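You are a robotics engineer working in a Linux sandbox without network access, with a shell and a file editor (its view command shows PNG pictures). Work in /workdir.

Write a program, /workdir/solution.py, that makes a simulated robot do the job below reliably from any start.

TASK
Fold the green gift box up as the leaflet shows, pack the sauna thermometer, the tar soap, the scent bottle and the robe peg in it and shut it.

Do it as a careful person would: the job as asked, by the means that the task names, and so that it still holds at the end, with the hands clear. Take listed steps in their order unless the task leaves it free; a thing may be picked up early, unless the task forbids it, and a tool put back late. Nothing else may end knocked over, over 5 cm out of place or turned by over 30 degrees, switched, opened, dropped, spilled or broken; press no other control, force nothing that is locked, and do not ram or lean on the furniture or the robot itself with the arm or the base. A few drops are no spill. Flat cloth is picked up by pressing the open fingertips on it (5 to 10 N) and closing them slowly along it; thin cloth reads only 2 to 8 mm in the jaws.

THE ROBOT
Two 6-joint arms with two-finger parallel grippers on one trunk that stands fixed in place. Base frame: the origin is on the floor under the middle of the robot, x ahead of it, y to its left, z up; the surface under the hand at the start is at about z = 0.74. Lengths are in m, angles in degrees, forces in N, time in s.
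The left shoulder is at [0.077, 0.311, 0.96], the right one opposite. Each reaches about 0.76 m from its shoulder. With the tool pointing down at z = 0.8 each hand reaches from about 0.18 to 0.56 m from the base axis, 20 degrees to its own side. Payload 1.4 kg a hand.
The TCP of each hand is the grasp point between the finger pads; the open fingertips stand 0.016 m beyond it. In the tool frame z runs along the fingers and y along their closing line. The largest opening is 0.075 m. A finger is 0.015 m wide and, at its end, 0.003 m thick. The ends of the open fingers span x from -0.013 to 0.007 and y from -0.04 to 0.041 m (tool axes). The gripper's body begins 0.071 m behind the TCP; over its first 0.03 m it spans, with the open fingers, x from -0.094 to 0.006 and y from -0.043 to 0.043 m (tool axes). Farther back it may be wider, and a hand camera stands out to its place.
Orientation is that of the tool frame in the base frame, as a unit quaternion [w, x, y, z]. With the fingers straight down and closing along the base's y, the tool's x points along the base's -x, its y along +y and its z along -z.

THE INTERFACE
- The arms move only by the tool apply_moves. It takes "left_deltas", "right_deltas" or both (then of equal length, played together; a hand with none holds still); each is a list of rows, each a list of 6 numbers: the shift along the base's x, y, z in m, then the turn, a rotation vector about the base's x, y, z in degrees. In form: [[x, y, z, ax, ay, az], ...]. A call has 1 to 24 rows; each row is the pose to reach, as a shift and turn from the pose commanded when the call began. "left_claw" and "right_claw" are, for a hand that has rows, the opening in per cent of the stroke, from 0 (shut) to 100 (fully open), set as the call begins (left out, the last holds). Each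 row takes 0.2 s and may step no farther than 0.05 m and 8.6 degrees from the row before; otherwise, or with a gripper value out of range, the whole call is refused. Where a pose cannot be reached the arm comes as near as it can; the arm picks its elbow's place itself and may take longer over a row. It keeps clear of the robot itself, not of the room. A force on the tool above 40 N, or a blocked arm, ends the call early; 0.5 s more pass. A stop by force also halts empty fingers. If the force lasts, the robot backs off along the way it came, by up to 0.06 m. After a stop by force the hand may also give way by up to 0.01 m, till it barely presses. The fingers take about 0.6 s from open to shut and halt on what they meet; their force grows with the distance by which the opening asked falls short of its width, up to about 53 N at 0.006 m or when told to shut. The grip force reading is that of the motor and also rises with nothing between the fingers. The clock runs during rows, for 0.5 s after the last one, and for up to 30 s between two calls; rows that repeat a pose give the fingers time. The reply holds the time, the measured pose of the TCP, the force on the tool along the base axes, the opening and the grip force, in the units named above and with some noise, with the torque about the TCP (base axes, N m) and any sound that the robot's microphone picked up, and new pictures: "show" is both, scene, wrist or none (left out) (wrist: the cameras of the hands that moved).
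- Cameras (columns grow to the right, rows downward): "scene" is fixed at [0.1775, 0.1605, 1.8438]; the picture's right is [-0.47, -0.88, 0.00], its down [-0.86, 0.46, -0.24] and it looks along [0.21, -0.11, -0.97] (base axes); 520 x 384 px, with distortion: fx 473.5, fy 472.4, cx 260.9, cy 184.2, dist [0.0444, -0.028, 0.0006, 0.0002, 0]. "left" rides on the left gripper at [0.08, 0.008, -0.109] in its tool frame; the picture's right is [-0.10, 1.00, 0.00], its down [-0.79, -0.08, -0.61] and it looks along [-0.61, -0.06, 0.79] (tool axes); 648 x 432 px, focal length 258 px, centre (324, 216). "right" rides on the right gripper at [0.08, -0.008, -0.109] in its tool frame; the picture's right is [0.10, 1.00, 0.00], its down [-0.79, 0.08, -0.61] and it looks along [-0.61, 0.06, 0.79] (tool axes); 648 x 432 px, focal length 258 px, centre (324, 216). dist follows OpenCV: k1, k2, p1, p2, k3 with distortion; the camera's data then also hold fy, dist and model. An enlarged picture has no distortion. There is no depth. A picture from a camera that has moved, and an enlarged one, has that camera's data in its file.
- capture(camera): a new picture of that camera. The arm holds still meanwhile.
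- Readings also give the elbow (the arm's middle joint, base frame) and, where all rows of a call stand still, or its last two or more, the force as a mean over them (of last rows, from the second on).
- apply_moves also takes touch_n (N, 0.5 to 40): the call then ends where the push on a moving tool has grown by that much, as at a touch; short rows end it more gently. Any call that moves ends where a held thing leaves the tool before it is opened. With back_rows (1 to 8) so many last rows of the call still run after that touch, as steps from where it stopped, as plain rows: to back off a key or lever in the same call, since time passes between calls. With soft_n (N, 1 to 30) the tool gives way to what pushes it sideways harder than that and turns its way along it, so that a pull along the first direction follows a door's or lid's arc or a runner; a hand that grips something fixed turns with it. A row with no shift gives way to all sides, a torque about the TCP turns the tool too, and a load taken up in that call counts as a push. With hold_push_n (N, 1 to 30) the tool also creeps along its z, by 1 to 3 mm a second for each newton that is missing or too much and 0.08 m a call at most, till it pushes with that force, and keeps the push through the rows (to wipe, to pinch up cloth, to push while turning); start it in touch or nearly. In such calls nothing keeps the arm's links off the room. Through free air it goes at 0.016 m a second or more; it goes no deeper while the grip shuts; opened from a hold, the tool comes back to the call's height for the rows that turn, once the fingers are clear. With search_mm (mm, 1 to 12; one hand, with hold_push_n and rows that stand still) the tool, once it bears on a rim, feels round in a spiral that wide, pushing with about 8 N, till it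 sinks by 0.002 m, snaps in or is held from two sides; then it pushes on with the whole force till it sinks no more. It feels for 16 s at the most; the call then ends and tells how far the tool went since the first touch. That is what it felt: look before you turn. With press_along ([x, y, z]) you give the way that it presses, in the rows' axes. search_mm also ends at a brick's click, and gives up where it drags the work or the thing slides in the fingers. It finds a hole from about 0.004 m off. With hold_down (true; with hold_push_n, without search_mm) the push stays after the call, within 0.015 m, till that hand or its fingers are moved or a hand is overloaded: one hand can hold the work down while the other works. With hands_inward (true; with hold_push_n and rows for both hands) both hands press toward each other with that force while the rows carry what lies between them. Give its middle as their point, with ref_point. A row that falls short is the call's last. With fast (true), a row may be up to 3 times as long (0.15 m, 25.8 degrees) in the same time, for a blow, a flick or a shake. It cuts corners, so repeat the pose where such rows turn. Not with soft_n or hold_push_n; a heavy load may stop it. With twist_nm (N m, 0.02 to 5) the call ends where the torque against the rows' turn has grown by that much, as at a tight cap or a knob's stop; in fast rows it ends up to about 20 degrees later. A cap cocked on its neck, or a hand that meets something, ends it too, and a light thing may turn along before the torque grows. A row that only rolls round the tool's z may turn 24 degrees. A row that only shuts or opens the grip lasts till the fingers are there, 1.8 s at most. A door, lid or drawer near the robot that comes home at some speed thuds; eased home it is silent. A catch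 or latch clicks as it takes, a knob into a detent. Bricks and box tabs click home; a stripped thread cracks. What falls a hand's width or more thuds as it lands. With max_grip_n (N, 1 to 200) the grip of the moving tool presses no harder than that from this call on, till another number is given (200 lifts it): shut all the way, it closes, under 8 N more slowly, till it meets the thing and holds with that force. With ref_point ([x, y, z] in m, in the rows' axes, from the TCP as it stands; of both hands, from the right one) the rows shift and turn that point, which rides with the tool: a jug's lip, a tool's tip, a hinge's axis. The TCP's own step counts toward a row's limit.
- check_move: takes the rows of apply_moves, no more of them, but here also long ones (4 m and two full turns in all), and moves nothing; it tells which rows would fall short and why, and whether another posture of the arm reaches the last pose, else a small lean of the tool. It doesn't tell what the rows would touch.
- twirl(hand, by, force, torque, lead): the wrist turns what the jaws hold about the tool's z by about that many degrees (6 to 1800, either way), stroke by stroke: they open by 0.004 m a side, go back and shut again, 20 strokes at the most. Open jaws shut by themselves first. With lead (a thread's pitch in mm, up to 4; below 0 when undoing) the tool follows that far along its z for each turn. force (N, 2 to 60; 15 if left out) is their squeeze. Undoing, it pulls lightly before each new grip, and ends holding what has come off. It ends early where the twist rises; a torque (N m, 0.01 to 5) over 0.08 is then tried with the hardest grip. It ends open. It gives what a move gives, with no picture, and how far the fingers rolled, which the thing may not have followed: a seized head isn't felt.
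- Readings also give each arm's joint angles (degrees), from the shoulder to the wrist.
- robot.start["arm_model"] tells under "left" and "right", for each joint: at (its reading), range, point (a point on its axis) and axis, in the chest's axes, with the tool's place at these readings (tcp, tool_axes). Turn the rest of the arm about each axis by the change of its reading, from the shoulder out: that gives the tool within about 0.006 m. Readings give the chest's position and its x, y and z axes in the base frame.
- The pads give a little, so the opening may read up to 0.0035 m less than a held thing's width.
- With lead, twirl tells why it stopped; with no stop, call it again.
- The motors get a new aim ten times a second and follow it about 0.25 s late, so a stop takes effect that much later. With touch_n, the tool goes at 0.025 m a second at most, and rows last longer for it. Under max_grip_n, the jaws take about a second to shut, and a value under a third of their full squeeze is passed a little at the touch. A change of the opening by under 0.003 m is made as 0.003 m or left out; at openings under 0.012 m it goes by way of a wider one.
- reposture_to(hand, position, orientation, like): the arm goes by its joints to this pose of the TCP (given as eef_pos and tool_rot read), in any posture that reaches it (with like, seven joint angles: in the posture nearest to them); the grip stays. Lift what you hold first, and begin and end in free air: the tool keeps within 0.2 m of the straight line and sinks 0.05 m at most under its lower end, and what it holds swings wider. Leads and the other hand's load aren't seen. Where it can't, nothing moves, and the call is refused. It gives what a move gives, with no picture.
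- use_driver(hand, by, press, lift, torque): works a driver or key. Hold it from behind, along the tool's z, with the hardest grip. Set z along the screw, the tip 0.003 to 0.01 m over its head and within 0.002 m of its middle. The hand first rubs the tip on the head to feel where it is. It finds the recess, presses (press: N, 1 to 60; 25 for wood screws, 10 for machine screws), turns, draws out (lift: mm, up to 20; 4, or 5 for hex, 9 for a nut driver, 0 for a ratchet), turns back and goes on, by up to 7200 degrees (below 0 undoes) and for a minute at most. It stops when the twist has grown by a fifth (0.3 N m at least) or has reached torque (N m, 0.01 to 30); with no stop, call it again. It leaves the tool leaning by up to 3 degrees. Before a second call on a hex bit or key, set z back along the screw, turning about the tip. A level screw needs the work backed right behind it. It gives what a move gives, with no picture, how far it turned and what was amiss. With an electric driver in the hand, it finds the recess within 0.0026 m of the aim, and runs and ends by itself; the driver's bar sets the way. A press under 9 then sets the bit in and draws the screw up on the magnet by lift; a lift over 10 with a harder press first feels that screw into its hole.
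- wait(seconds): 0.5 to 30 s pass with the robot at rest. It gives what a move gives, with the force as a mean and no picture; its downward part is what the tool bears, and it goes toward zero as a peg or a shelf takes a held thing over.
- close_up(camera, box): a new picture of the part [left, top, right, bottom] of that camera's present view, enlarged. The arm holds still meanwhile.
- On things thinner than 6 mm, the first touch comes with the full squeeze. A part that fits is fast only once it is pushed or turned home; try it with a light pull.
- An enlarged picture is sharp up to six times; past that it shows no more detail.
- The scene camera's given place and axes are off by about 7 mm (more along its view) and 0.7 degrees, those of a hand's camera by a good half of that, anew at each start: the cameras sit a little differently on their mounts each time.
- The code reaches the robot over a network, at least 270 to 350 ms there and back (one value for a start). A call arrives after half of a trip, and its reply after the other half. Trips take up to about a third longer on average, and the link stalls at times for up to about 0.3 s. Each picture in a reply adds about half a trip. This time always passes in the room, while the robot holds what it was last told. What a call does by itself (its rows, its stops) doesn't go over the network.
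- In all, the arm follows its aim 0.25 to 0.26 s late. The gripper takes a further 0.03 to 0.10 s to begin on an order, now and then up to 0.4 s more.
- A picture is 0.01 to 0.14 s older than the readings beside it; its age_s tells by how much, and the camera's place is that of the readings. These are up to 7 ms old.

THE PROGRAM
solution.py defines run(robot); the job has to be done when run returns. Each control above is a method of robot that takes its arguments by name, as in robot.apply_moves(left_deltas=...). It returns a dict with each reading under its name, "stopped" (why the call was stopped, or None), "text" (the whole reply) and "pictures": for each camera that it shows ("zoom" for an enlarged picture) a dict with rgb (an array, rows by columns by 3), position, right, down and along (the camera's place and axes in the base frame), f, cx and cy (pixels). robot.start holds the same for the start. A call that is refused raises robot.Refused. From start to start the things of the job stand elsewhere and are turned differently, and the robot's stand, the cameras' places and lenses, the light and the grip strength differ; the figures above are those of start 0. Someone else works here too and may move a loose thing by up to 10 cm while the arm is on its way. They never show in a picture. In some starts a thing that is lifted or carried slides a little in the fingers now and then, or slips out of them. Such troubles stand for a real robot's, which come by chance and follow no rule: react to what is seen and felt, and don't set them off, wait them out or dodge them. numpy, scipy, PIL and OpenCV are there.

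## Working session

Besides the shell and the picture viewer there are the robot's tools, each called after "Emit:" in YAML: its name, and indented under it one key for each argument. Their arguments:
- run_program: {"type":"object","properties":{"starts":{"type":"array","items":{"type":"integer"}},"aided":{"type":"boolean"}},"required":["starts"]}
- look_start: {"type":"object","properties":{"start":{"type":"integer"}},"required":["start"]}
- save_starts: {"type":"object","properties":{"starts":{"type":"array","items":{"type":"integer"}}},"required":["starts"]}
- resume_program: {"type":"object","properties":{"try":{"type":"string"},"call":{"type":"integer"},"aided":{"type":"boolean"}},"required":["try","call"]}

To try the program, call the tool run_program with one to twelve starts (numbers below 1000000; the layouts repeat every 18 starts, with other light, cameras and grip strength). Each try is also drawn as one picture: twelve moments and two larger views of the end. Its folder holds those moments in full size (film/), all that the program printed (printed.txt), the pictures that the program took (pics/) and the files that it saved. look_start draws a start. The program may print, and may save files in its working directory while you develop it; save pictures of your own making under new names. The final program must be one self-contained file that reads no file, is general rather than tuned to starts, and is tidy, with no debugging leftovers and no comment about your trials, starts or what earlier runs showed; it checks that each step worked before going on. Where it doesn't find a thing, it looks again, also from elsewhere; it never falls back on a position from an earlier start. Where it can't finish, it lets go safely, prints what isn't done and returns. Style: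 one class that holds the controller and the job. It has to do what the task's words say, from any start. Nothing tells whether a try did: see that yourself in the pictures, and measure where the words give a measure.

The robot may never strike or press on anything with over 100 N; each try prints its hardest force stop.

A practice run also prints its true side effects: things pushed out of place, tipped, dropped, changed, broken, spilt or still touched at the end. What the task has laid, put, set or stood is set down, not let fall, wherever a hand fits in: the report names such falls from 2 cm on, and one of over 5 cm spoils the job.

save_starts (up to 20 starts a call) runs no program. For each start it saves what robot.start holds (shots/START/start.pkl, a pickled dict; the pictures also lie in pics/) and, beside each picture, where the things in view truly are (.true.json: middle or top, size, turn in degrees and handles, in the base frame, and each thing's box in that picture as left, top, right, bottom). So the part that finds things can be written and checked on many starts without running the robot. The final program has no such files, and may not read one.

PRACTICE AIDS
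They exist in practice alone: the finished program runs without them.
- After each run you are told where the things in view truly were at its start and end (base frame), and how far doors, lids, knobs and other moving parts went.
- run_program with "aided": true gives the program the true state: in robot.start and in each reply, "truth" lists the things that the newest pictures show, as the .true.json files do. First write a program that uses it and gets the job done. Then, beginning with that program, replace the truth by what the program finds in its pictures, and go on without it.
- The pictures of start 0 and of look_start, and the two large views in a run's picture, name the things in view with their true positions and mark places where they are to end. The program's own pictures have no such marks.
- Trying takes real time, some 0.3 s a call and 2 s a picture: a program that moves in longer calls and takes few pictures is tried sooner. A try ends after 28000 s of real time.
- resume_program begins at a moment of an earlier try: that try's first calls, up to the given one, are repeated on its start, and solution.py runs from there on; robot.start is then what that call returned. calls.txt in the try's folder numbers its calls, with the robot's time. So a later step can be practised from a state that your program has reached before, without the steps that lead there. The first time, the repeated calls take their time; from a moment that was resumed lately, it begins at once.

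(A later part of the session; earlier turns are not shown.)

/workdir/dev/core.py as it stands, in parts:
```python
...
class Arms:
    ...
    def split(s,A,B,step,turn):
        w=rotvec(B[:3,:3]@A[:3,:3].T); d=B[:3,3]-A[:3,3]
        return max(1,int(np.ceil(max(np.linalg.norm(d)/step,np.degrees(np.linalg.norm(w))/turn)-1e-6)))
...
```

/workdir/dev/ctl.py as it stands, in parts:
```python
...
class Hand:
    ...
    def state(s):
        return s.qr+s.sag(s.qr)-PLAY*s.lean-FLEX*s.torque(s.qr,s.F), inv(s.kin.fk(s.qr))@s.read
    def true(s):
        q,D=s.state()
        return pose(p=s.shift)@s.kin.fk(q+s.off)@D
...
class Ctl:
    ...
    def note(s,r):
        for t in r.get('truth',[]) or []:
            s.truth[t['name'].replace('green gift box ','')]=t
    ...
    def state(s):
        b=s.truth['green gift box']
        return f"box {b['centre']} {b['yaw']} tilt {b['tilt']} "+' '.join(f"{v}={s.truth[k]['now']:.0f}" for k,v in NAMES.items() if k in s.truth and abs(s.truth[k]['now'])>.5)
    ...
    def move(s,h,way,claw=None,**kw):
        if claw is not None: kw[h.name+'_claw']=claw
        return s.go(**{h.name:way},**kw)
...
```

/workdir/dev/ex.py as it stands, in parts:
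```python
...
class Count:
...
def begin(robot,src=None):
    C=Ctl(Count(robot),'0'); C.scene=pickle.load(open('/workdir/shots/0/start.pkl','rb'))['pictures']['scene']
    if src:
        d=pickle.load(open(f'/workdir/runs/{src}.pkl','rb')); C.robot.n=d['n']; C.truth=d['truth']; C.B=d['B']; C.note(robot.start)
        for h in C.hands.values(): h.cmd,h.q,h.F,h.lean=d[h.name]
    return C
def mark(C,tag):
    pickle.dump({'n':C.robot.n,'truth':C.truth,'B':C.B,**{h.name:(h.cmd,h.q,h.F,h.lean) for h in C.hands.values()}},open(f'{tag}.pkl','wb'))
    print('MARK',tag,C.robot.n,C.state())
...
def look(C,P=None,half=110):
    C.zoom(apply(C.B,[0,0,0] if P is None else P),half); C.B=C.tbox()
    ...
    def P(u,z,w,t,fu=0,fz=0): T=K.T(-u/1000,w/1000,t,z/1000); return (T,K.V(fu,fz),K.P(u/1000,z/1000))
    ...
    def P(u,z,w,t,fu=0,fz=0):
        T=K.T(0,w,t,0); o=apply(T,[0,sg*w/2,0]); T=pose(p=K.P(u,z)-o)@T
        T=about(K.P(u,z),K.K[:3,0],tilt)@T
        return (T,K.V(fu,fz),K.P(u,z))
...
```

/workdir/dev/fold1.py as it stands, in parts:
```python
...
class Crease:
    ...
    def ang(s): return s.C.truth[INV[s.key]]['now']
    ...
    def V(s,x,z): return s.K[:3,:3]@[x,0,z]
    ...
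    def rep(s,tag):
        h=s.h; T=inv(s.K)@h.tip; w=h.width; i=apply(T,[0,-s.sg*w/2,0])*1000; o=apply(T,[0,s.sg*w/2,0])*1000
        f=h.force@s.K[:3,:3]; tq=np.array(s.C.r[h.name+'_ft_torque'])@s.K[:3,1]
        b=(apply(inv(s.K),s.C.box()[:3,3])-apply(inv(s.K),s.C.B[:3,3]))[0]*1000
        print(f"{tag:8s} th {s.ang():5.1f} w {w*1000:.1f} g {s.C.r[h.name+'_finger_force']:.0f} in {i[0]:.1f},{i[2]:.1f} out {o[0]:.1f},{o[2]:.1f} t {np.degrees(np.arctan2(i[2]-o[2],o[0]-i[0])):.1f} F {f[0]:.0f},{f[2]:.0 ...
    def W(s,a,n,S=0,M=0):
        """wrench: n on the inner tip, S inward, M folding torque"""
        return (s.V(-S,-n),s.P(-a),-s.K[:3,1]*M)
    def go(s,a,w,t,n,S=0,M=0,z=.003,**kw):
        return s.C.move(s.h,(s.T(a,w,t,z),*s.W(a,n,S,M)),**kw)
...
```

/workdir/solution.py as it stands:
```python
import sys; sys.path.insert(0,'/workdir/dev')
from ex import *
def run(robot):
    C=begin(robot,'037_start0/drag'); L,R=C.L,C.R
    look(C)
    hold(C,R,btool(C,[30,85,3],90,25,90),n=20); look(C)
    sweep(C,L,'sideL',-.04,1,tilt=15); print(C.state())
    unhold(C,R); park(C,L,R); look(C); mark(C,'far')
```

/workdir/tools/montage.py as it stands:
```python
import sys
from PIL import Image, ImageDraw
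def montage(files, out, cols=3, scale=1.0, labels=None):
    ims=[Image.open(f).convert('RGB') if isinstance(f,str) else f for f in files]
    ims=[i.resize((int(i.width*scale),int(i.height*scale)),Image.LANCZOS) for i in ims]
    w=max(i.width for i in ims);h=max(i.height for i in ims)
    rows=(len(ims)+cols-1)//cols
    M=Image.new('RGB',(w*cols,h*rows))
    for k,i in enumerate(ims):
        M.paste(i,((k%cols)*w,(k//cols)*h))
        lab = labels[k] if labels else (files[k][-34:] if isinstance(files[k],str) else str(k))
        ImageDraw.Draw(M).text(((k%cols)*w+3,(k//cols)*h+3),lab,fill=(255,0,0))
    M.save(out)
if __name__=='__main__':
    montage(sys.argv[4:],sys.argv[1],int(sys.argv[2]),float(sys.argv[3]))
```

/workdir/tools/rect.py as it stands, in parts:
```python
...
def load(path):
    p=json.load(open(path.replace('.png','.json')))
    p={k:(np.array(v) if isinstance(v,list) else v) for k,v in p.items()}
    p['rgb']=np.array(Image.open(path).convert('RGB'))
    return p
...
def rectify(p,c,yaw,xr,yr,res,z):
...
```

```bash
cd /workdir; cat dev/ex.py; cat dev/fold1.py | head -80
```

```text
from fold1 import *
class Count:
    def __init__(s,robot,n=0): s._r=robot; s.n=n; s.start=robot.start; s.Refused=robot.Refused
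    def __getattr__(s,k):
        f=getattr(s._r,k)
        def g(**a): s.n+=1; return f(**a)
        return g
def begin(robot,src=None):
    C=Ctl(Count(robot),'0'); C.scene=pickle.load(open('/workdir/shots/0/start.pkl','rb'))['pictures']['scene']
    if src:
        d=pickle.load(open(f'/workdir/runs/{src}.pkl','rb')); C.robot.n=d['n']; C.truth=d['truth']; C.B=d['B']; C.note(robot.start)
        for h in C.hands.values(): h.cmd,h.q,h.F,h.lean=d[h.name]
    return C
def mark(C,tag):
    pickle.dump({'n':C.robot.n,'truth':C.truth,'B':C.B,**{h.name:(h.cmd,h.q,h.F,h.lean) for h in C.hands.values()}},open(f'{tag}.pkl','wb'))
    print('MARK',tag,C.robot.n,C.state())
def up(T,z): return pose(p=[0,0,z])@T
def park(C,*hs):
    C.go(**{h.name:up(h.goal,max(0,.88-h.goal[2,3])) for h in hs})
    C.go(**{h.name:tool([.3,.42 if h is C.L else -.42,.93]) for h in hs},joint='home')
def look(C,P=None,half=110):
    C.zoom(apply(C.B,[0,0,0] if P is None else P),half); C.B=C.tbox()
def drag(C,x,y,yaw,pl=(0,-.10),pr=(0,.2),n=4):
    B0=C.tbox(); y0=np.degrees(np.arctan2(B0[1,0],B0[0,0])); dy=(yaw-y0+180)%360-180
    def at(k,h):
        B=pose(rot(Z,y0+dy*k),B0[:3,3]*(1-k)+k*np.array([x,y,.74]))
        return tool(apply(B,[*(pl if h is C.L else pr),.003]),(-35 if h is C.L else 35)+dy*(k-.5))
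    C.go(left=up(at(0,C.L),.05),right=up(at(0,C.R),.05),left_claw=0,right_claw=0,joint='home')
    C.go(**{h.name:[at(0,h),(at(0,h),[0,0,-n])] for h in (C.L,C.R)},step=.015)
    def F(h): d=at(1,h)[:3,3]-at(0,h)[:3,3]; return unit(d)*n*.35+[0,0,-n]
    C.go(**{h.name:[(at(k,h),F(h)) for k in (.5,1)]+[(at(1,h),[0,0,-n])] for h in (C.L,C.R)},step=.01)
    print('drag err',[(h.tip[:3,3]-at(1,h)[:3,3]).round(4) for h in (C.L,C.R)])
    C.go(**{h.name:[at(1,h),up(at(1,h),.05)] for h in (C.L,C.R)},step=.015); look(C); print(C.state())
def fold(C,h,key,at,sg,G=17,n=27,final=.025):
    K=Crease(C,h,key,at,sg); a=.018
    C.move(h,K.T(a,.07,3,.07),claw=93,joint='home'); look(C,apply(inv(C.B),K.P(0)),70)
    for i in range(9):
        th=K.ang()
        if th>56: break
        a=min(.035,.066-K.L*np.cos(np.radians(th))) if th>5 else .018
        K.land(a,n)
        if th<5:
            K.go(a,h.width,1,n,1,.2,max_grip_n=G)
            t=-30; K.go(a,h.width-.002,t,n,0,.4,turn=4); K.rep('tilt')
        else:
            for t in (-14,-28,-42):
                K.go(a,h.width-.003,t,n,0,.3,turn=4,max_grip_n=10); K.rep('tilt')
                if h.width<.026: break
        K.release(a,t)
    a=K.L+.004; K.refresh()
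    C.move(h,[K.T(a,.075,3,.008),(K.T(a,.075,-5),*K.W(a,22)),(K.T(a,.075,-22),*K.W(a,22))],step=.012,dF=6); K.rep('lean')
    for w in (.05,.035,final):
        K.go(a,w,-30,22,0,.2,claw=w/.00075,max_grip_n=16,hold=2); K.rep(f'w {w}')
    K.release(a,-30)
    C.move(h,K.T(a,.075,0,.07))
def btool(C,p,yaw=0,tilt=0,toward=0):
    """tool pose given in the canonical frame (box yaw 180); p in box mm"""
    a=np.degrees(np.arctan2(-C.B[1,0],-C.B[0,0]))
    return tool(apply(C.B,np.array(p)/1000),yaw+a,tilt,toward+a)
def angs(C): return {v:C.truth[k]['now'] for k,v in NAMES.items() if k in C.truth}
def bvec(C,v): return C.B[:3,:3]@np.array(v,float)
def hold(C,h,T,n=22,claw=100):
    C.move(h,up(T,.07),claw=claw,joint='home',max_grip_n=200)
    C.move(h,[up(T,.005),T,(T,[0,0,-n])],step=.02,dF=6)
def unhold(C,h):
    T=h.goal; C.move(h,[T,up(T,.08)],step=.025,dF=8)
def ear(C,h,key,f=1,r=.038,hg=.032,end=175,yaw=None):
    par,pv,ax,_=PANELS[key]; sx=1 if key[-1]=='R' else -1; sy=np.sign(pv[1])
    S=C.B@frames(angs(C))[par]
    if yaw is None: yaw=50 if sy<0 else -50
    def at(phi,e=.006):
        E=S@about(pv,ax,phi); p=apply(E,[sx*(.1015+hg),pv[1]+sy*r,-e])
        return btool(C,apply(inv(C.B),p)*1000,yaw),E[:3,2]
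    p0=min(0,angs(C)[key]); T0=at(p0,.018)[0]
    C.move(h,up(T0,.05),claw=0,joint='home')
    C.move(h,[T0]+[at(p)[0] for p in np.linspace(p0,0,4)],step=.015)
    for part in ((15,30,45,60,75,90),(105,120,135,150),(165,end)):
        C.move(h,[(at(p)[0],at(p)[1]*f) for p in part],step=.012)
        print(key,part[-1],'err',((h.tip[:3,3]-h.goal[:3,3])@C.B[:3,:3]*1000).round(0),angs(C)[key],angs(C)[par],g_(C))
    C.move(h,[at(140)[0],up(at(130)[0],.05)],step=.015)
    print(C.state())
_cx=np.load('/workdir/dev/coll.npy')
def gap(C,ql,qr):
    S=_cx[:-4].reshape(-1,4); P=[]
    for h,q in ((C.L,ql),(C.R,qr)):
        T,J,_=h.kin.fk(q,True); P.append(np.r_[apply(T@TIP,S[:,:3]),[J[4],J[3],J[3]*.75+J[2]*.25,J[3]*.5+J[2]*.5]])
    r=np.r_[S[:,3],_cx[-4:]]
    return (np.linalg.norm(P[0][:,None]-P[1][None],axis=-1)-r[:,None]-r[None]).min()
def cq(h): return h.q+h.give(h.q,h.F)
def g_(C): return f'gap {gap(C,cq(C.L),cq(C.R))*1000:.0f}'
def A(C,*ks): a=angs(C); return ' '.join(f'{k}={a[k]:.0f}' for k in ks)
def err(C,h,K): 
    e=(h.tip[:3,3]-h.goal[:3,3])@K.K[:3,:3]*1000; return f'e {e[0]:.0f},{e[2]:.0f}'
def roll(C,L,R):
    K=Crease(C,L,'front',.02,1); B0=C.box()[:3,3]
    H=btool(C,[0,45,3],0,28,90); hold(C,R,H,n=24,claw=0)
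    def P(u,z,w,t,fu=0,fz=0): T=K.T(-u/1000,w/1000,t,z/1000); return (T,K.V(fu,fz),K.P(u/1000,z/1000))
    def step(way,**kw):
        r=C.move(L,way,step=.012,**kw)
        print(err(C,L,K),A(C,'front','top','inner','sideL','sideR','fearL','fearR'),'w',round(L.width*1000),'F',(L.force@K.K[:3,:3])[[0,2]].round(),'box',((C.box()[:3,3]-B0)*1000).round(),g_(C))
    C.move(L,P(115,60,0,20)[0],claw=0,joint='home'); look(C)
    step([P(115,6,0,20),P(104,6,0,20),P(102,6,0,20,-4,1)])
    def arc(th,r,f): a=np.radians(th+6); return P(r*np.cos(a)+3.5,r*np.sin(a)-6,0,20,-f,3*np.cos(a))
    step([arc(t,99,5) for t in (5,10,20)])
    step([arc(t,97,5) for t in (30,40,50)])
    step([arc(t,92,5) for t in (60,70,80)])
    def top(th,w,t,f=6,r=38): a=np.radians(th); return P(-3-r*np.sin(a),51+r*np.cos(a),w,t,-f*np.cos(a),-f*np.sin(a))
    step([top(15,0,20),top(30,0,20)])
    step([top(50,0,15),top(70,0,10)])
    step([top(90,0,10)])
    return K,P,step,top
def fold2(C,h,key,at,sg,a=.017,n=26,wait=20,press=22,first=False):
    K=Crease(C,h,key,at,sg); L=K.L
    C.move(h,K.T(a,.07,-8,.07),claw=93,joint='home',max_grip_n=200); look(C,apply(inv(C.B),K.P(0)),70)
    K.land(a,n); w0=min(.075,h.width+.007); a=h.width-L if False else a
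    K.go(a,h.width,1,n,1,.2,max_grip_n=17)
    K.go(a,h.width-.004,-30,n,0,.4,turn=4); K.rep('lift')
    if first: K.release(a,-30); return K
    m=17
    for th,rolls in ((16,((-14,.003),(-28,.011),(-42,.021))),(28,((-14,.007),(-30,.02),(-36,.034)))):
        C.move(h,[(K.T(a,w0,t),*K.W(a,m)) for t in (-18,1)],claw=w0/.00075,max_grip_n=200,turn=6,dF=5)
        w=a+L*np.cos(np.radians(th))
        K.go(a,w,1,m,claw=.022/.00075,max_grip_n=7,hold=2); K.rep('regrip'); w=h.width
        C.move(h,[(K.T(a,w-d,t),*K.W(a,m,0,.25)) for t,d in rolls],turn=4,max_grip_n=10); K.rep('roll')
    K.release(a,-36)
    a=L+.004
    C.move(h,[K.T(.017,.075,0,.012),K.T(a,.075,0,.012),(K.T(a,.075,-5),*K.W(a,m)),(K.T(a,.075,-22),*K.W(a,m))],step=.012,dF=6); K.rep('lean')
    for w,t in ((.05,-30),(.032,-33),(.02,-35)):
        K.go(a,w,t,m,0,.2,claw=w/.00075,max_grip_n=12,hold=1); K.rep(f'w {w}')
    w=h.width+.0035
    C.move(h,(K.T(a,w,-12,.006),K.V(0,-press),K.P(-a+w,.01)),claw=w/.00075,max_grip_n=200,hold=1,turn=4); K.rep('press')
    C.note(C.robot.wait(seconds=wait))
    C.move(h,[K.T(a,w,-5,.02),K.T(a-.01,w,0,L*.9),K.T(.03,w,0,L+.02),K.T(.03,w,0,.08)],step=.012,dF=6); K.rep('free')
    return K
def slide(C,h,x,y,yaw,at=(0,0),tyaw=0,n=10):
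    B0=C.tbox(); B1=pose(rot(Z,yaw),[x,y,.74]); a0=np.degrees(np.arctan2(-B0[1,0],-B0[0,0]))
    T0=tool(apply(B0,[*at,.003]),a0+tyaw); T1=B1@inv(B0)@T0
    C.move(h,up(T0,.07),claw=100,joint='home',max_grip_n=200); C.move(h,[up(T0,.004),(T0,[0,0,-n])],step=.02,dF=5)
    G=h.tip; D=B1@inv(B0); want=D@G; T=T1
    for i in range(3):
        C.move(h,(T,[0,0,-n]),step=.012,turn=3)
        e=want[:3,3]-h.tip[:3,3]; e[2]=0; w=np.degrees(rotvec(want[:3,:3]@h.tip[:3,:3].T))[2]
        print('slide err',(e*1000).round(),round(w,1))
        if np.linalg.norm(e)<.003 and abs(w)<1: break
        T=pose(p=e)@about(T[:3,3],Z,w)@T
    C.move(h,[(T1,[0,0,-n]),T1,up(T1,.07)],step=.02,dF=5); look(C); print(C.state())
def fold3(C,h,key,at,sg,goal=90,wait=15,first=False):
    K=Crease(C,h,key,at,sg); L=K.L
    C.move(h,K.T(.02,.075,-8,.07),claw=100,joint='home',max_grip_n=200)
    for i in range(9):
        look(C,apply(inv(C.B),K.P(0)),70); K.refresh(); th=K.ang()
        if first and th>6 or th>goal: return
        e=L*np.cos(np.radians(th)); a=min(L+.01,.069-e); n=25
        if th<5: a=min(a,.02)
        if a>L-.006: n=20
        C.move(h,[K.T(a,.075,-4,.05),K.T(a,.075,3,.008),K.T(a,.075,3),(K.T(a,.075,3),*K.W(a,n))],step=.015,dF=6,claw=100)
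        if a>L-.006:
            C.move(h,(K.T(a,.075,-18),*K.W(a,n)),turn=5)
            for w,t in ((.05,-30),(.034,-34),(.021,-35)):
                K.go(a,w,t,n,0,.2,claw=w/.00075,max_grip_n=14,hold=1)
            K.rep('swept'); w=h.width
            if a>L+.004:
                t=-22 if L>.045 else -3
                C.move(h,(K.T(a,w,t,.005),K.V(0,-24),K.P(-a+w,.01)),hold=1,turn=4); K.rep('press')
            C.note(C.robot.wait(seconds=wait)); t=-30
        else:
            K.go(a,a+e+.002,3,n,claw=.022/.00075,max_grip_n=7,hold=2); K.rep('grip'); w=h.width
            if th<5:
                t=-22; K.go(a,w,1,n,1,.2,max_grip_n=17); K.go(a,w-.003,t,n,0,.4,turn=4); K.rep('lift')
            else:
                for t in (-15,-42):
                    K.go(a,h.width-(.006 if t>-20 else .012),t,n,0,.2,turn=4,max_grip_n=10); K.rep('roll')
                    if h.width<.036: break
            C.note(C.robot.wait(seconds=4))
        w=min(.075,h.width+.025)
        C.move(h,[(K.T(a,w,t*.8),*K.W(a,n*.6)),(K.T(a,.075,t*.4),*K.W(a,n*.5)),K.T(a,.075,-5),K.T(a,.075,-5,.07)],max_grip_n=200,claw=100,dF=6,step=.02); K.rep('open')
def shift(C,h,key,at,sg,x,y,yaw):
    K=Crease(C,h,key,at,sg); T=K.T(0,0,0,.024); T1=pose(rot(Z,yaw),[x,y,.74])@inv(C.B)@T
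    C.move(h,up(T,.055),claw=50,joint='home',max_grip_n=200); C.move(h,T,step=.02); C.move(h,T,claw=0,max_grip_n=20,hold=2)
    C.move(h,T1,step=.012,turn=3); print('shift err',((h.tip[:3,3]-T1[:3,3])*1000).round(),h.width)
    C.move(h,[T1,T1,up(T1,.055)],claw=50,max_grip_n=200,step=.02); look(C); print(C.state())
def sweep(C,h,key,at,sg,H=10,V=4.5,tilt=0,wait=15,press=20,end=160):
    """outer pad lifts the edge; tilt: lean about the closing line"""
    K=Crease(C,h,key,at,sg); L=K.L; th0=K.ang(); B0=C.box()
    def P(u,z,w,t,fu=0,fz=0):
        T=K.T(0,w,t,0); o=apply(T,[0,sg*w/2,0]); T=pose(p=K.P(u,z)-o)@T
        T=about(K.P(u,z),K.K[:3,0],tilt)@T
        return (T,K.V(fu,fz),K.P(u,z))
    def step(way,**kw):
        C.move(h,way,**{'step':.01,**kw}); B=C.box()
        print(err(C,h,K),f'th {K.ang():.0f} F',(h.force@K.K[:3,:3])[[0,2]].round(),'box',((B[:3,3]-B0[:3,3])*1000).round()[:2],round(np.degrees(rotvec(B[:3,:3]@B0[:3,:3].T)[2])),g_(C))
    w=.075; e=L*np.cos(np.radians(th0)); dep=min(.012,L*np.sin(np.radians(th0)))
    C.move(h,P(e+.007,.07,w,-3)[0],claw=100,joint='home',max_grip_n=200)
    z0=L*np.sin(np.radians(th0))-dep
    C.move(h,[P(e+.008,z0+.01,w,3),P(e+.007,z0,w,3.5,0,-2 if th0<4 else 0)],step=.015)
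    step([P(e,z0,w,3.5,-2,-2 if th0<4 else 0),P(e,z0,w,3.5,-H,-1)])
    def arc(th,H,V,d=0): a=np.radians(th); return P(L*np.cos(a),L*np.sin(a)-dep-d,w,3.5,-H,V)
    step([arc(th0,H,V),arc(th0+8,H,V)],dF=1.5)
    step([arc(t,H*.8,V*.6) for t in (20,30) if t>th0+8] or arc(th0+10,H*.7,V*.5))
    step([arc(45,5,1,.002),arc(60,4,0,.005),arc(80,4,0,.01-dep)])
    r=L-.01
    def face(th,w,t,f): a=np.radians(th); return P(r*np.cos(a)+.0015*np.sin(a),.0015+r*np.sin(a)-.0015*np.cos(a),w,t,-f*np.sin(a),f*np.cos(a))
    step([face(100,.05,0,4),face(120,.03,0,5)],claw=40)
    step([face(135,0,0,6),face(147,0,0,8)],claw=0)
    step([face(end,0,0,press)],hold=1)
    C.note(C.robot.wait(seconds=wait))
    step([face(150,0,0,0),face(120,0,0,0),face(95,0,0,0),P(.02,L+.01,0,0),P(.02,.08,0,0)],step=.015,dF=6)
from ctl import *
INV={v:k for k,v in NAMES.items()}
LEN={'front':.1015,'back':.2409,'lid':.1927,'sideL':.0485,'sideR':.0485,'flap':.0397,'wingL':.04,'wingR':.04,'inner':.0467,'top':.0534,'fearL':.0604,'fearR':.0604,'bearL':.0555,'bearR':.0555}
class Crease:
    def __init__(s,C,h,key,at,sg):
        """at: coordinate along the hinge (box x or y); sg: +1 if the tool's +y finger is the outer one"""
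        s.C,s.h,s.key,s.at,s.sg=C,h,key,at,sg; s.L=LEN[key]; s.refresh()
    def refresh(s):
        C=s.C; C.B=C.tbox(); par,pv,ax,_=PANELS[s.key]
        u=np.cross(Z,ax); p=pv*[1,1,0]+np.abs(ax)*s.at
        s.K=C.B@pose(np.stack([u,np.cross(Z,u),Z],1),p)
    def ang(s): return s.C.truth[INV[s.key]]['now']
    def P(s,x,z=.003): return apply(s.K,[x,0,z])
    def V(s,x,z): return s.K[:3,:3]@[x,0,z]
    def T(s,a,w,t,z=.003):
        """inner pad tip at -a; t>0: outer finger is lower"""
        R=s.K[:3,:3]@rot(Y,t)@np.stack([Y*s.sg,X*s.sg,-Z],1)
        return pose(R,s.P(-a,z))@pose(p=[0,s.sg*w/2,0])
    def rep(s,tag):
        h=s.h; T=inv(s.K)@h.tip; w=h.width; i=apply(T,[0,-s.sg*w/2,0])*1000; o=apply(T,[0,s.sg*w/2,0])*1000
        f=h.force@s.K[:3,:3]; tq=np.array(s.C.r[h.name+'_ft_torque'])@s.K[:3,1]
        b=(apply(inv(s.K),s.C.box()[:3,3])-apply(inv(s.K),s.C.B[:3,3]))[0]*1000
        print(f"{tag:8s} th {s.ang():5.1f} w {w*1000:.1f} g {s.C.r[h.name+'_finger_force']:.0f} in {i[0]:.1f},{i[2]:.1f} out {o[0]:.1f},{o[2]:.1f} t {np.degrees(np.arctan2(i[2]-o[2],o[0]-i[0])):.1f} F {f[0]:.0f},{f[2]:.0f} M {tq:.2f} box {b:.0f}")
    def W(s,a,n,S=0,M=0):
        """wrench: n on the inner tip, S inward, M folding torque"""
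        return (s.V(-S,-n),s.P(-a),-s.K[:3,1]*M)
    def go(s,a,w,t,n,S=0,M=0,z=.003,**kw):
        return s.C.move(s.h,(s.T(a,w,t,z),*s.W(a,n,S,M)),**kw)
    def land(s,a,n):
        s.refresh(); w=a+s.L*np.cos(np.radians(s.ang()))+.002; wo=min(.075,w+.008)
        s.C.move(s.h,[s.T(a,wo,3,.008),s.T(a,wo,3),(s.T(a,wo,3),*s.W(a,n))],step=.012,dF=6,claw=wo/.00075,max_grip_n=200)
        s.go(a,w,3,n,claw=0,max_grip_n=7,hold=2); s.rep('grip')
    def release(s,a,t):
        s.C.move(s.h,[(s.T(a,.07,t*.7),*s.W(a,10)),(s.T(a,.075,0),*s.W(a,3)),s.T(a,.075,0,.007)],max_grip_n=200,claw=100,dF=6,step=.012); s.rep('open')
```

```bash
cd /workdir; sed -i 's/tilt=15)/tilt=-15)/' solution.py; cat tools/last.sh; ls start0/pics; ls runs | tail -3
```

```text
#!/bin/bash
# montage of the last run's pictures: last.sh pattern cols scale
d=$(ls -d /workdir/runs/*/ | tail -1)
python3 /workdir/tools/montage.py /workdir/view/a.png ${2:-3} ${3:-1} $(ls $d/pics/*${1:-zoom}*.png | grep -v 000_ | tail -${4:-12})
000_left.json
000_left.png
000_right.json
000_right.png
000_scene.json
000_scene.png
039_start0
040_start0
041_start0
```

View /workdir/start0/pics/000_scene.png

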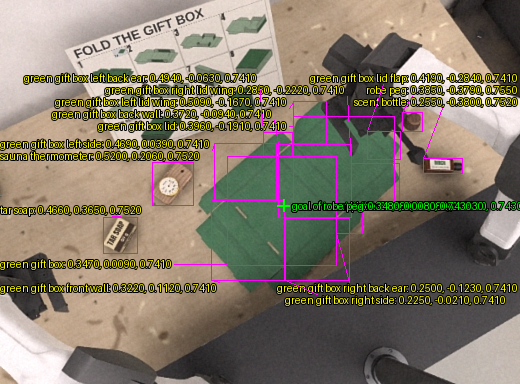

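Emit:
resume_program:
  try: "037_start0"
  call: 14
  aided: true

```text
start 0: the program ran to its end; ended at 81 s after 19 calls; force stops 1, the hardest at 40 N; side effects: none; picture: runs/042_start0/film.png
truly, at the start (base frame, m): green gift box middle [0.347, 0.009, 0.741], turned -166.0 degrees; sauna thermometer middle [0.52, 0.206, 0.752], turned 115.0 degrees; green gift box inside top [0.348, 0.008, 0.743], turned -166.0 degrees; tar soap middle [0.466, 0.365, 0.752], turned -55.0 degrees; scent bottle middle [0.255, -0.38, 0.752], turned -120.0 degrees; robe peg middle [0.385, -0.379, 0.755], turned 104.0 degrees; green gift box lid middle [0.396, -0.191, 0.741], turned to 0.0 degrees (shut 90.0, open 0.0); green gift box right lid wing middle [0.285, -0.222, 0.741], turned to 0.0 degrees (shut 90.0, open 0.0); green gift box back wall middle [0.372, -0.094, 0.741], turned to -0.0 degrees (shut 90.0, open 0.0); green gift box right back ear middle [0.25, -0.123, 0.741], turned to 0.0 degrees (shut 90.0, open 0.0); green gift box lid flap middle [0.419, -0.284, 0.741], turned to 0.0 degrees (shut 90.0, open 0.0); green gift box left lid wing middle [0.509, -0.167, 0.741], turned to 0.0 degrees (shut 90.0, open 0.0); green gift box left back ear middle [0.494, -0.063, 0.741], turned to 0.0 degrees (shut 90.0, open 0.0); green gift box right side middle [0.225, -0.021, 0.741], turned to 0.0 degrees (shut 90.0, open 0.0); green gift box left side middle [0.469, 0.039, 0.741], turned to 0.0 degrees (shut 90.0, open 0.0); green gift box front wall middle [0.322, 0.112, 0.741], turned to -0.0 degrees (shut 90.0, open 0.0)
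truly, at the end (base frame, m): green gift box middle [0.337, 0.017, 0.742], turned -161.0 degrees; sauna thermometer middle [0.52, 0.206, 0.752], turned 115.0 degrees; green gift box inside top [0.338, 0.016, 0.743], turned -161.0 degrees; tar soap middle [0.466, 0.365, 0.752], turned -55.0 degrees; scent bottle middle [0.255, -0.38, 0.752], turned -120.0 degrees; robe peg middle [0.385, -0.379, 0.755], turned 104.0 degrees; green gift box lid flap middle [0.438, -0.268, 0.742], turned to 0.1 degrees (shut 90.0, open 0.0); green gift box right lid wing middle [0.298, -0.218, 0.742], turned to 0.1 degrees (shut 90.0, open 0.0); green gift box inner wall middle [0.284, 0.168, 0.742], turned to 0.0 degrees (shut 90.0, open 0.0); green gift box lid middle [0.406, -0.177, 0.742], turned to -0.0 degrees (shut 90.0, open 0.0); green gift box wall top middle [0.293, 0.143, 0.742], turned to 0.1 degrees (shut 90.0, open 0.0); green gift box left front ear middle [0.42, 0.16, 0.742], turned to 0.2 degrees (shut 90.0, open 0.0); green gift box front wall middle [0.302, 0.117, 0.742], turned to 0.0 degrees (shut 90.0, open 0.0); green gift box right back ear middle [0.254, -0.124, 0.742], turned to 0.3 degrees (shut 90.0, open 0.0); green gift box left lid wing middle [0.516, -0.142, 0.742], turned to 0.2 degrees (shut 90.0, open 0.0); green gift box back wall middle [0.373, -0.082, 0.742], turned to -0.0 degrees (shut 90.0, open 0.0)
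truly, parts that move: green gift box lid turns from 90 (shut) to 0 (open) degrees: 0 at the start, 0 to 0 on the way, -0 at the end; green gift box right lid wing turns from 90 (shut) to 0 (open) degrees: 0 at the start, 0 to 0.1 on the way, 0.1 at the end; green gift box back wall turns from 90 (shut) to 0 (open) degrees: -0 at the start, -0 to 0.1 on the way, -0 at the end; green gift box right back ear turns from 90 (shut) to 0 (open) degrees: 0 at the start, 0 to 0.3 on the way, 0.3 at the end; green gift box lid flap turns from 90 (shut) to 0 (open) degrees: 0 at the start, 0 to 0.1 on the way, 0.1 at the end; green gift box left lid wing turns from 90 (shut) to 0 (open) degrees: 0 at the start, 0 to 0.2 on the way, 0.2 at the end; green gift box left back ear turns from 90 (shut) to 0 (open) degrees: 0 at the start, 0 to 0.9 on the way, 0.8 at the end; green gift box right side turns from 90 (shut) to 0 (open) degrees: 0 at the start, 0 to 0.1 on the way, 0.1 at the end
   TEXT ['stopped in row 5 (left hand): the force on the tool passed its limit at 40 N (the readings are from after the stop); the commanded pose is now the measured one']
   STOPPED stopped in row 5 (left hand): the force on the tool passed its limit at 40 N (the readings are from after the stop); the commanded pose is now the measured one
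e -34,6 th -0 F [7. 5.] box [-29. -10.] 12 gap 40
e -65,7 th 0 F [ 3. -1.] box [-33. -12.] 14 gap 54
e -60,1 th 0 F [ 6. -1.] box [-33. -12.] 14 gap 57
e -32,-5 th 0 F [ 5. -1.] box [-33. -12.] 14 gap 56
e -41,-13 th 0 F [ 4. -1.] box [-33. -12.] 14 gap 46
e -47,-18 th 0 F [0. 1.] box [-33. -12.] 14 gap 29
e -48,-14 th 0 F [ 6. 19.] box [-33. -12.] 14 gap 26
e -2,-2 th 0 F [ 2. -2.] box [-33. -12.] 14 gap 92
box [0.337, 0.017, 0.741] -161.0 tilt 0 bearL=1
MARK far 33 box [0.337, 0.017, 0.742] -161.0 tilt 0 bearL=1
```

```bash
cd /workdir; cat runs/042_start0/printed.txt | head -30; tail -20 runs/042_start0/calls.txt | cut -c1-250
```

```text
   TEXT ['stopped in row 5 (left hand): the force on the tool passed its limit at 40 N (the readings are from after the stop); the commanded pose is now the measured one']
   STOPPED stopped in row 5 (left hand): the force on the tool passed its limit at 40 N (the readings are from after the stop); the commanded pose is now the measured one
e -34,6 th -0 F [7. 5.] box [-29. -10.] 12 gap 40
e -65,7 th 0 F [ 3. -1.] box [-33. -12.] 14 gap 54
e -60,1 th 0 F [ 6. -1.] box [-33. -12.] 14 gap 57
e -32,-5 th 0 F [ 5. -1.] box [-33. -12.] 14 gap 56
e -41,-13 th 0 F [ 4. -1.] box [-33. -12.] 14 gap 46
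e -47,-18 th 0 F [0. 1.] box [-33. -12.] 14 gap 29
e -48,-14 th 0 F [ 6. 19.] box [-33. -12.] 14 gap 26
e -2,-2 th 0 F [ 2. -2.] box [-33. -12.] 14 gap 92
box [0.337, 0.017, 0.741] -161.0 tilt 0 bearL=1
MARK far 33 box [0.337, 0.017, 0.742] -161.0 tilt 0 bearL=1
14 28.8 s apply_moves
15 29.1 s close_up
16 33.6 s apply_moves
17 36.3 s apply_moves
18 36.7 s close_up
19 39.5 s apply_moves
20 41.6 s apply_moves
21 43.2 s apply_moves
22 45.1 s apply_moves
23 46.5 s apply_moves
24 48.6 s apply_moves
25 49.8 s apply_moves
26 51.1 s apply_moves
27 53.1 s apply_moves
28 69.0 s wait
29 72.2 s apply_moves
30 74.5 s apply_moves
31 75.7 s apply_moves
32 80.0 s apply_moves
33 80.3 s close_up
```

View /workdir/runs/042_start0/film.png

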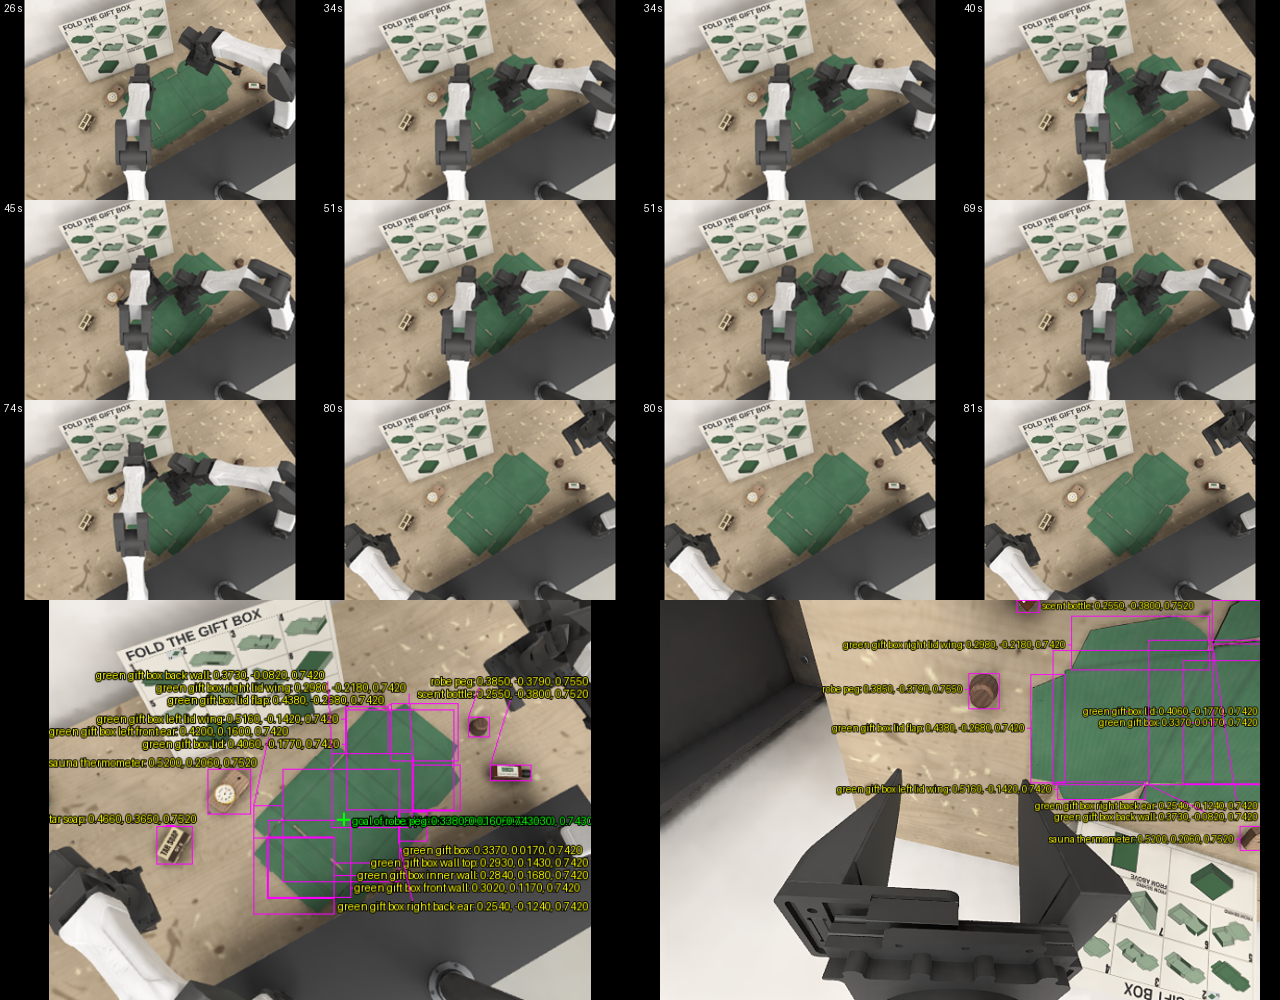

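```bash
cd /workdir; cat tools/rect.py | head -40; python3 - <<'E'
import json,glob
for n in range(18):
    T={}
    for f in glob.glob(f'shots/{n}/pics/*.true.json'):
        d=json.load(open(f))
        for t in (d if isinstance(d,list) else d.get('things',d)): T[t['name']]=t
    if n==0: print([k for k in T if 'gift box' not in k]); print({k:v for k,v in T.items() if k in('green gift box','robe peg')})
    s=f'{n:2d} '
    for k,t in T.items():
        if k.startswith('green gift box ') or k.startswith('goal'): continue
        c=t.get('centre') or t.get('top'); s+=f"{k.split()[-1][:5]}({c[0]:.2f},{c[1]:.2f},{t.get('yaw',0):.0f}) "
    print(s)
E
```

```text
import numpy as np, cv2, json
from PIL import Image
def load(path):
    p=json.load(open(path.replace('.png','.json')))
    p={k:(np.array(v) if isinstance(v,list) else v) for k,v in p.items()}
    p['rgb']=np.array(Image.open(path).convert('RGB'))
    return p
def project(p,X):
    d=X-p['position']
    x=d@p['right'];y=d@p['down'];z=d@p['along']
    z=np.where(z>1e-3,z,1e-3)
    x=x/z;y=y/z
    if 'dist' in p:
        k1,k2,p1,p2,k3=p['dist'];r=x*x+y*y;g=1+k1*r+k2*r*r+k3*r**3
        x,y=x*g+2*p1*x*y+p2*(r+2*x*x),y*g+p1*(r+2*y*y)+2*p2*x*y
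    return np.stack([p['cx']+p['f']*x,p['cy']+p.get('fy',p['f'])*y],-1)
def rectify(p,c,yaw,xr,yr,res,z):
    a=np.radians(yaw);ex=np.array([np.cos(a),np.sin(a),0]);ey=np.array([-np.sin(a),np.cos(a),0])
    xs=np.arange(xr[0],xr[1],res);ys=np.arange(yr[0],yr[1],res)
    # image: columns = box y, rows = box x
    X=np.array([c[0],c[1],z])+xs[:,None,None]*ex+ys[None,:,None]*ey
    uv=project(p,X).astype(np.float32)-0.5
    im=cv2.remap(p['rgb'],uv[...,0],uv[...,1],cv2.INTER_CUBIC)
    h,w=p['rgb'].shape[:2]
    ok=(uv[...,0]>1)&(uv[...,0]<w-2)&(uv[...,1]>1)&(uv[...,1]<h-2)
    return im,ok
['sauna thermometer', 'tar soap', 'scent bottle', 'robe peg']
{'green gift box': {'name': 'green gift box', 'centre': [0.347, 0.009, 0.741], 'size': [0.203, 0.163, 0.003], 'yaw': -166.0, 'tilt': 0, 'foot_top_z': [0.74, 0.743], 'box': [0, 158, 49, 214]}, 'robe peg': {'name': 'robe peg', 'centre': [0.385, -0.379, 0.755], 'size': [0.042, 0.042, 0.031], 'yaw': 104.0, 'tilt': 0, 'foot_top_z': [0.74, 0.771]}}
 0 box(0.35,0.01,-166) therm(0.52,0.21,115) soap(0.47,0.36,-55) bottl(0.26,-0.38,-120) peg(0.39,-0.38,104) 
 1 box(0.33,-0.02,-4) therm(0.34,0.37,136) soap(0.50,0.29,4) bottl(0.36,-0.51,-128) peg(0.42,-0.34,-98) 
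 2 box(0.35,0.09,165) therm(0.41,0.46,-136) soap(0.53,0.38,133) bottl(0.52,-0.09,-89) peg(0.39,-0.32,-73) 
 3 box(0.28,0.07,171) therm(0.44,0.35,-81) soap(0.26,0.34,167) bottl(0.51,-0.36,28) peg(0.35,-0.39,-178) 
 4 box(0.39,-0.12,171) therm(0.47,0.20,-40) soap(0.35,0.22,15) bottl(0.57,-0.32,102) peg(0.47,-0.53,0) 
 5 box(0.44,0.14,165) therm(0.45,0.49,131) soap(0.35,0.50,-70) bottl(0.32,-0.30,-9) peg(0.51,-0.33,-39) 
 6 box(0.34,0.03,-161) therm(0.47,0.34,115) soap(0.53,0.20,-64) bottl(0.54,-0.38,51) peg(0.35,-0.36,-102) 
 7 box(0.35,0.04,-173) therm(0.43,0.40,-173) soap(0.33,0.31,-125) bottl(0.33,-0.35,179) peg(0.58,-0.27,136) 
 8 box(0.41,0.03,-175) therm(0.53,0.30,-162) soap(0.35,0.33,142) bottl(0.44,-0.38,161) peg(0.25,-0.26,-102) 
 9 box(0.32,-0.08,-179) therm(0.42,0.39,-154) soap(0.31,0.31,-5) bottl(0.53,-0.31,-69) peg(0.35,-0.49,-126) 
10 box(0.37,-0.05,-178) therm(0.45,0.31,174) soap(0.56,0.22,-146) bottl(0.40,-0.43,-150) peg(0.63,-0.37,-124) 
11 box(0.36,-0.07,163) therm(0.51,0.33,37) soap(0.29,0.26,-58) bottl(0.45,-0.43,-119) peg(0.49,-0.34,128) 
12 box(0.40,0.19,-172) therm(0.60,0.40,109) soap(0.41,0.43,-102) bottl(0.44,-0.22,104) peg(0.56,-0.33,171) 
13 box(0.32,-0.01,172) therm(0.39,0.33,103) soap(0.25,0.27,-169) bottl(0.36,-0.40,-164) peg(0.61,-0.39,8) 
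14 box(0.36,-0.03,-174) therm(0.69,0.16,120) soap(0.26,0.31,-16) bottl(0.49,-0.43,154) peg(0.28,-0.44,101) 
15 box(0.41,0.11,165) therm(0.65,0.41,158) soap(0.62,0.23,102) bottl(0.53,-0.25,172) peg(0.48,-0.33,115) 
16 box(0.42,-0.04,161) therm(0.56,0.27,8) soap(0.44,0.31,-45) bottl(0.53,-0.31,-89) peg(0.30,-0.46,-117) 
17 box(0.26,0.26,-121) therm(0.06,0.53,85) soap(0.20,0.55,-101) bottl(0.36,-0.06,43) peg(0.50,-0.03,138) 
```

```bash
cd /workdir; python3 - <<'E'
import sys; sys.path.insert(0,'tools')
from rect import *
ims=[]
for n in range(18):
    p=load(f'shots/{n}/pics/000_scene.png')
    im,ok=rectify(p,(0,0),0,(-.05,.85),(-.65,.65),.004,.74)
    im=(im*ok[...,None])[::-1,::-1].copy()
    for x in (.16,.4,.6): cv2.line(im,(0,int((.85-x)/.004)),(12,int((.85-x)/.004)),(255,255,0)); cv2.line(im,(155,int((.85-x)/.004)),(170,int((.85-x)/.004)),(255,0,0))
    cv2.putText(im,str(n),(15,15),0,.5,(255,255,0),1)
    ims.append(im)
ims+= [ims[0]*0]*2
M=np.vstack([np.hstack(ims[i*4:i*4+4]) for i in range(5)])
Image.fromarray(M).save('view/a.png'); print(M.shape)
E
```

```text
(1125, 1300, 3)
```

View /workdir/view/a.png

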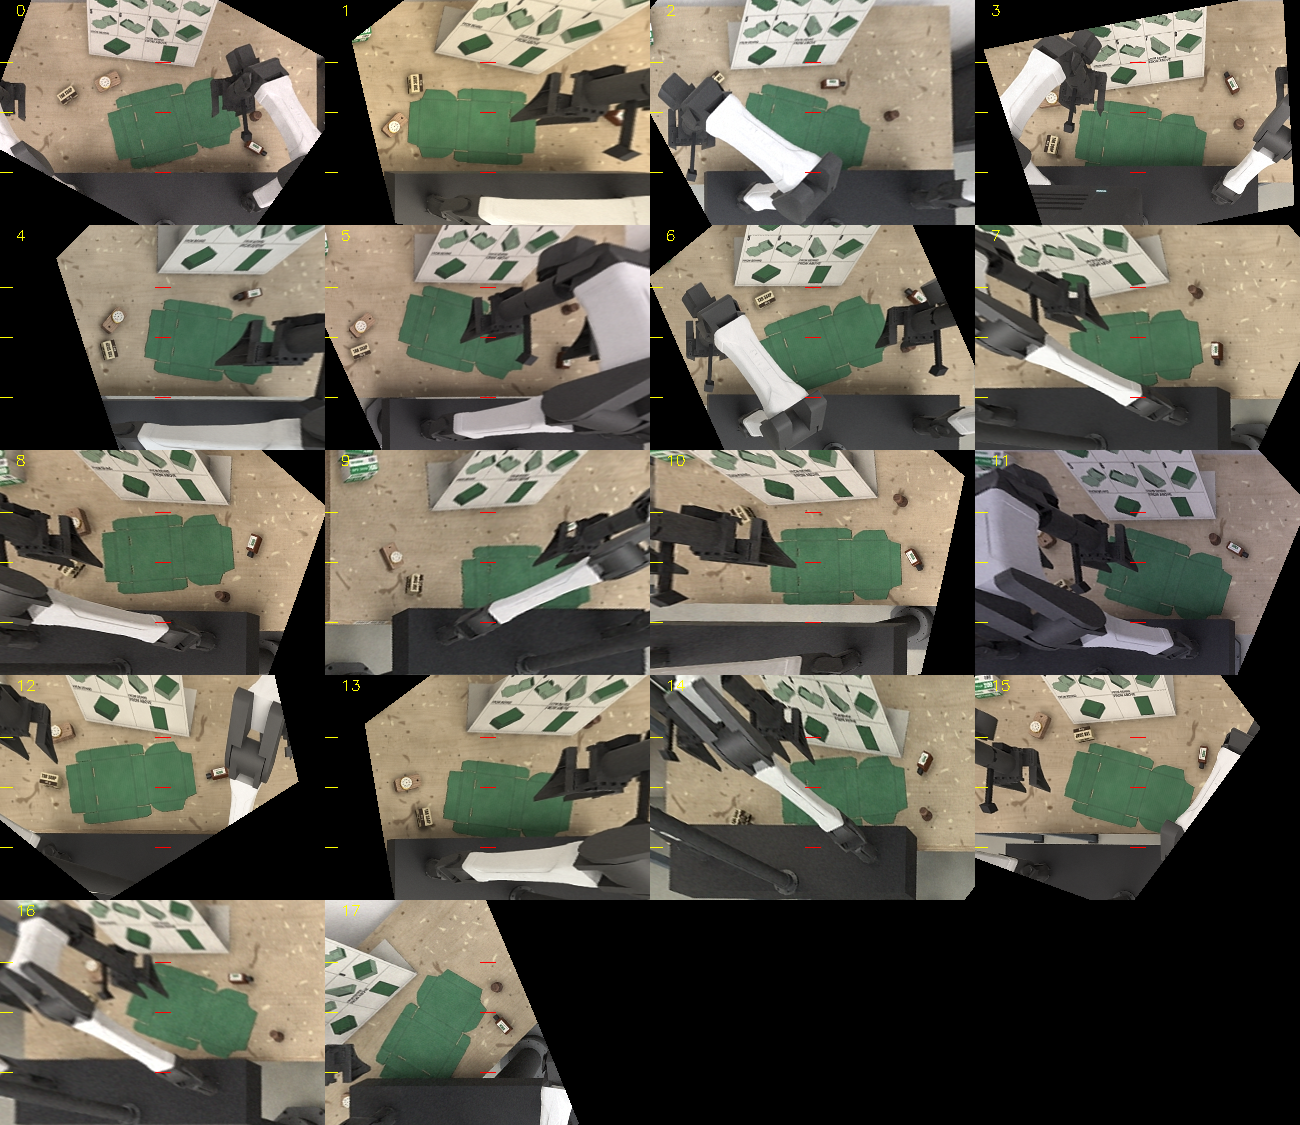

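```bash
cd /workdir
cat >> dev/ex.py <<'E'
def waits(C,t):
    while t>0: C.note(C.robot.wait(seconds=min(30,t))); t-=30
def over(C,h,key,at,sg,wait=15,n=16,press=0):
    K=Crease(C,h,key,at,sg); L=K.L; th=K.ang(); a=min(L+.006,.070-L*np.cos(np.radians(th)))
    C.move(h,K.T(a,.075,-4,.07),claw=100,joint='home',max_grip_n=200)
    C.move(h,[K.T(a,.075,-4,.008),K.T(a,.075,-4),(K.T(a,.075,-8),*K.W(a,n)),(K.T(a,.075,-20),*K.W(a,n))],step=.015,dF=6)
    for w,t in ((.05,-30),(.034,-34),(.021,-35)):
        K.go(a,w,t,n,0,.2,claw=w/.00075,max_grip_n=14,hold=1); K.rep(f'w {w}')
    w=h.width
    if press:
        C.move(h,(K.T(a,w,-22,.005),K.V(0,-press),K.P(-a+w,.01)),hold=1,turn=4); K.rep('press')
    waits(C,wait); K.rep('waited'); t=-30; w=min(.075,h.width+.025)
    C.move(h,[(K.T(a,w,t*.8),*K.W(a,n*.6)),(K.T(a,.075,t*.4),*K.W(a,n*.5)),K.T(a,.075,-5),K.T(a,.075,-5,.07)],max_grip_n=200,claw=100,dF=6,step=.02); K.rep('open')
E
cat > solution.py <<'E'
import sys; sys.path.insert(0,'/workdir/dev')
from ex import *
def run(robot):
    C=begin(robot,'030_start0/near'); L,R=C.L,C.R
    look(C); print(C.state())
    for w in (5,30,150):
        over(C,L,'sideR',-.04,-1,wait=w); look(C); print(w,C.state())
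    waits(C,60); look(C); print(C.state())
    mark(C,'nearover')
E
grep -n "fold(" runs/030_start0/*.py | head; ls runs/030_start0
```

```text
6:    fold(C,L,'sideL',-.03,1); mark(C,'far')
7:    fold(C,L,'sideR',-.03,-1); park(C,L); look(C); mark(C,'near')
calls.txt
drag.pkl
far.pkl
film
film.png
near.pkl
pics
printed.txt
solution.py
```

```bash
cd /workdir; grep MARK runs/030_start0/printed.txt; tail -3 runs/030_start0/calls.txt
```

```text
MARK drag 7 box [0.361, 0.024, 0.742] -173.0 tilt 0 
MARK far 32 box [0.356, 0.02, 0.741] -172.0 tilt 0 sideL=76
MARK near 59 box [0.374, 0.02, 0.741] -175.0 tilt 0 sideR=70 sideL=75
57 115.2 s apply_moves
58 119.0 s apply_moves
59 119.4 s close_up
```

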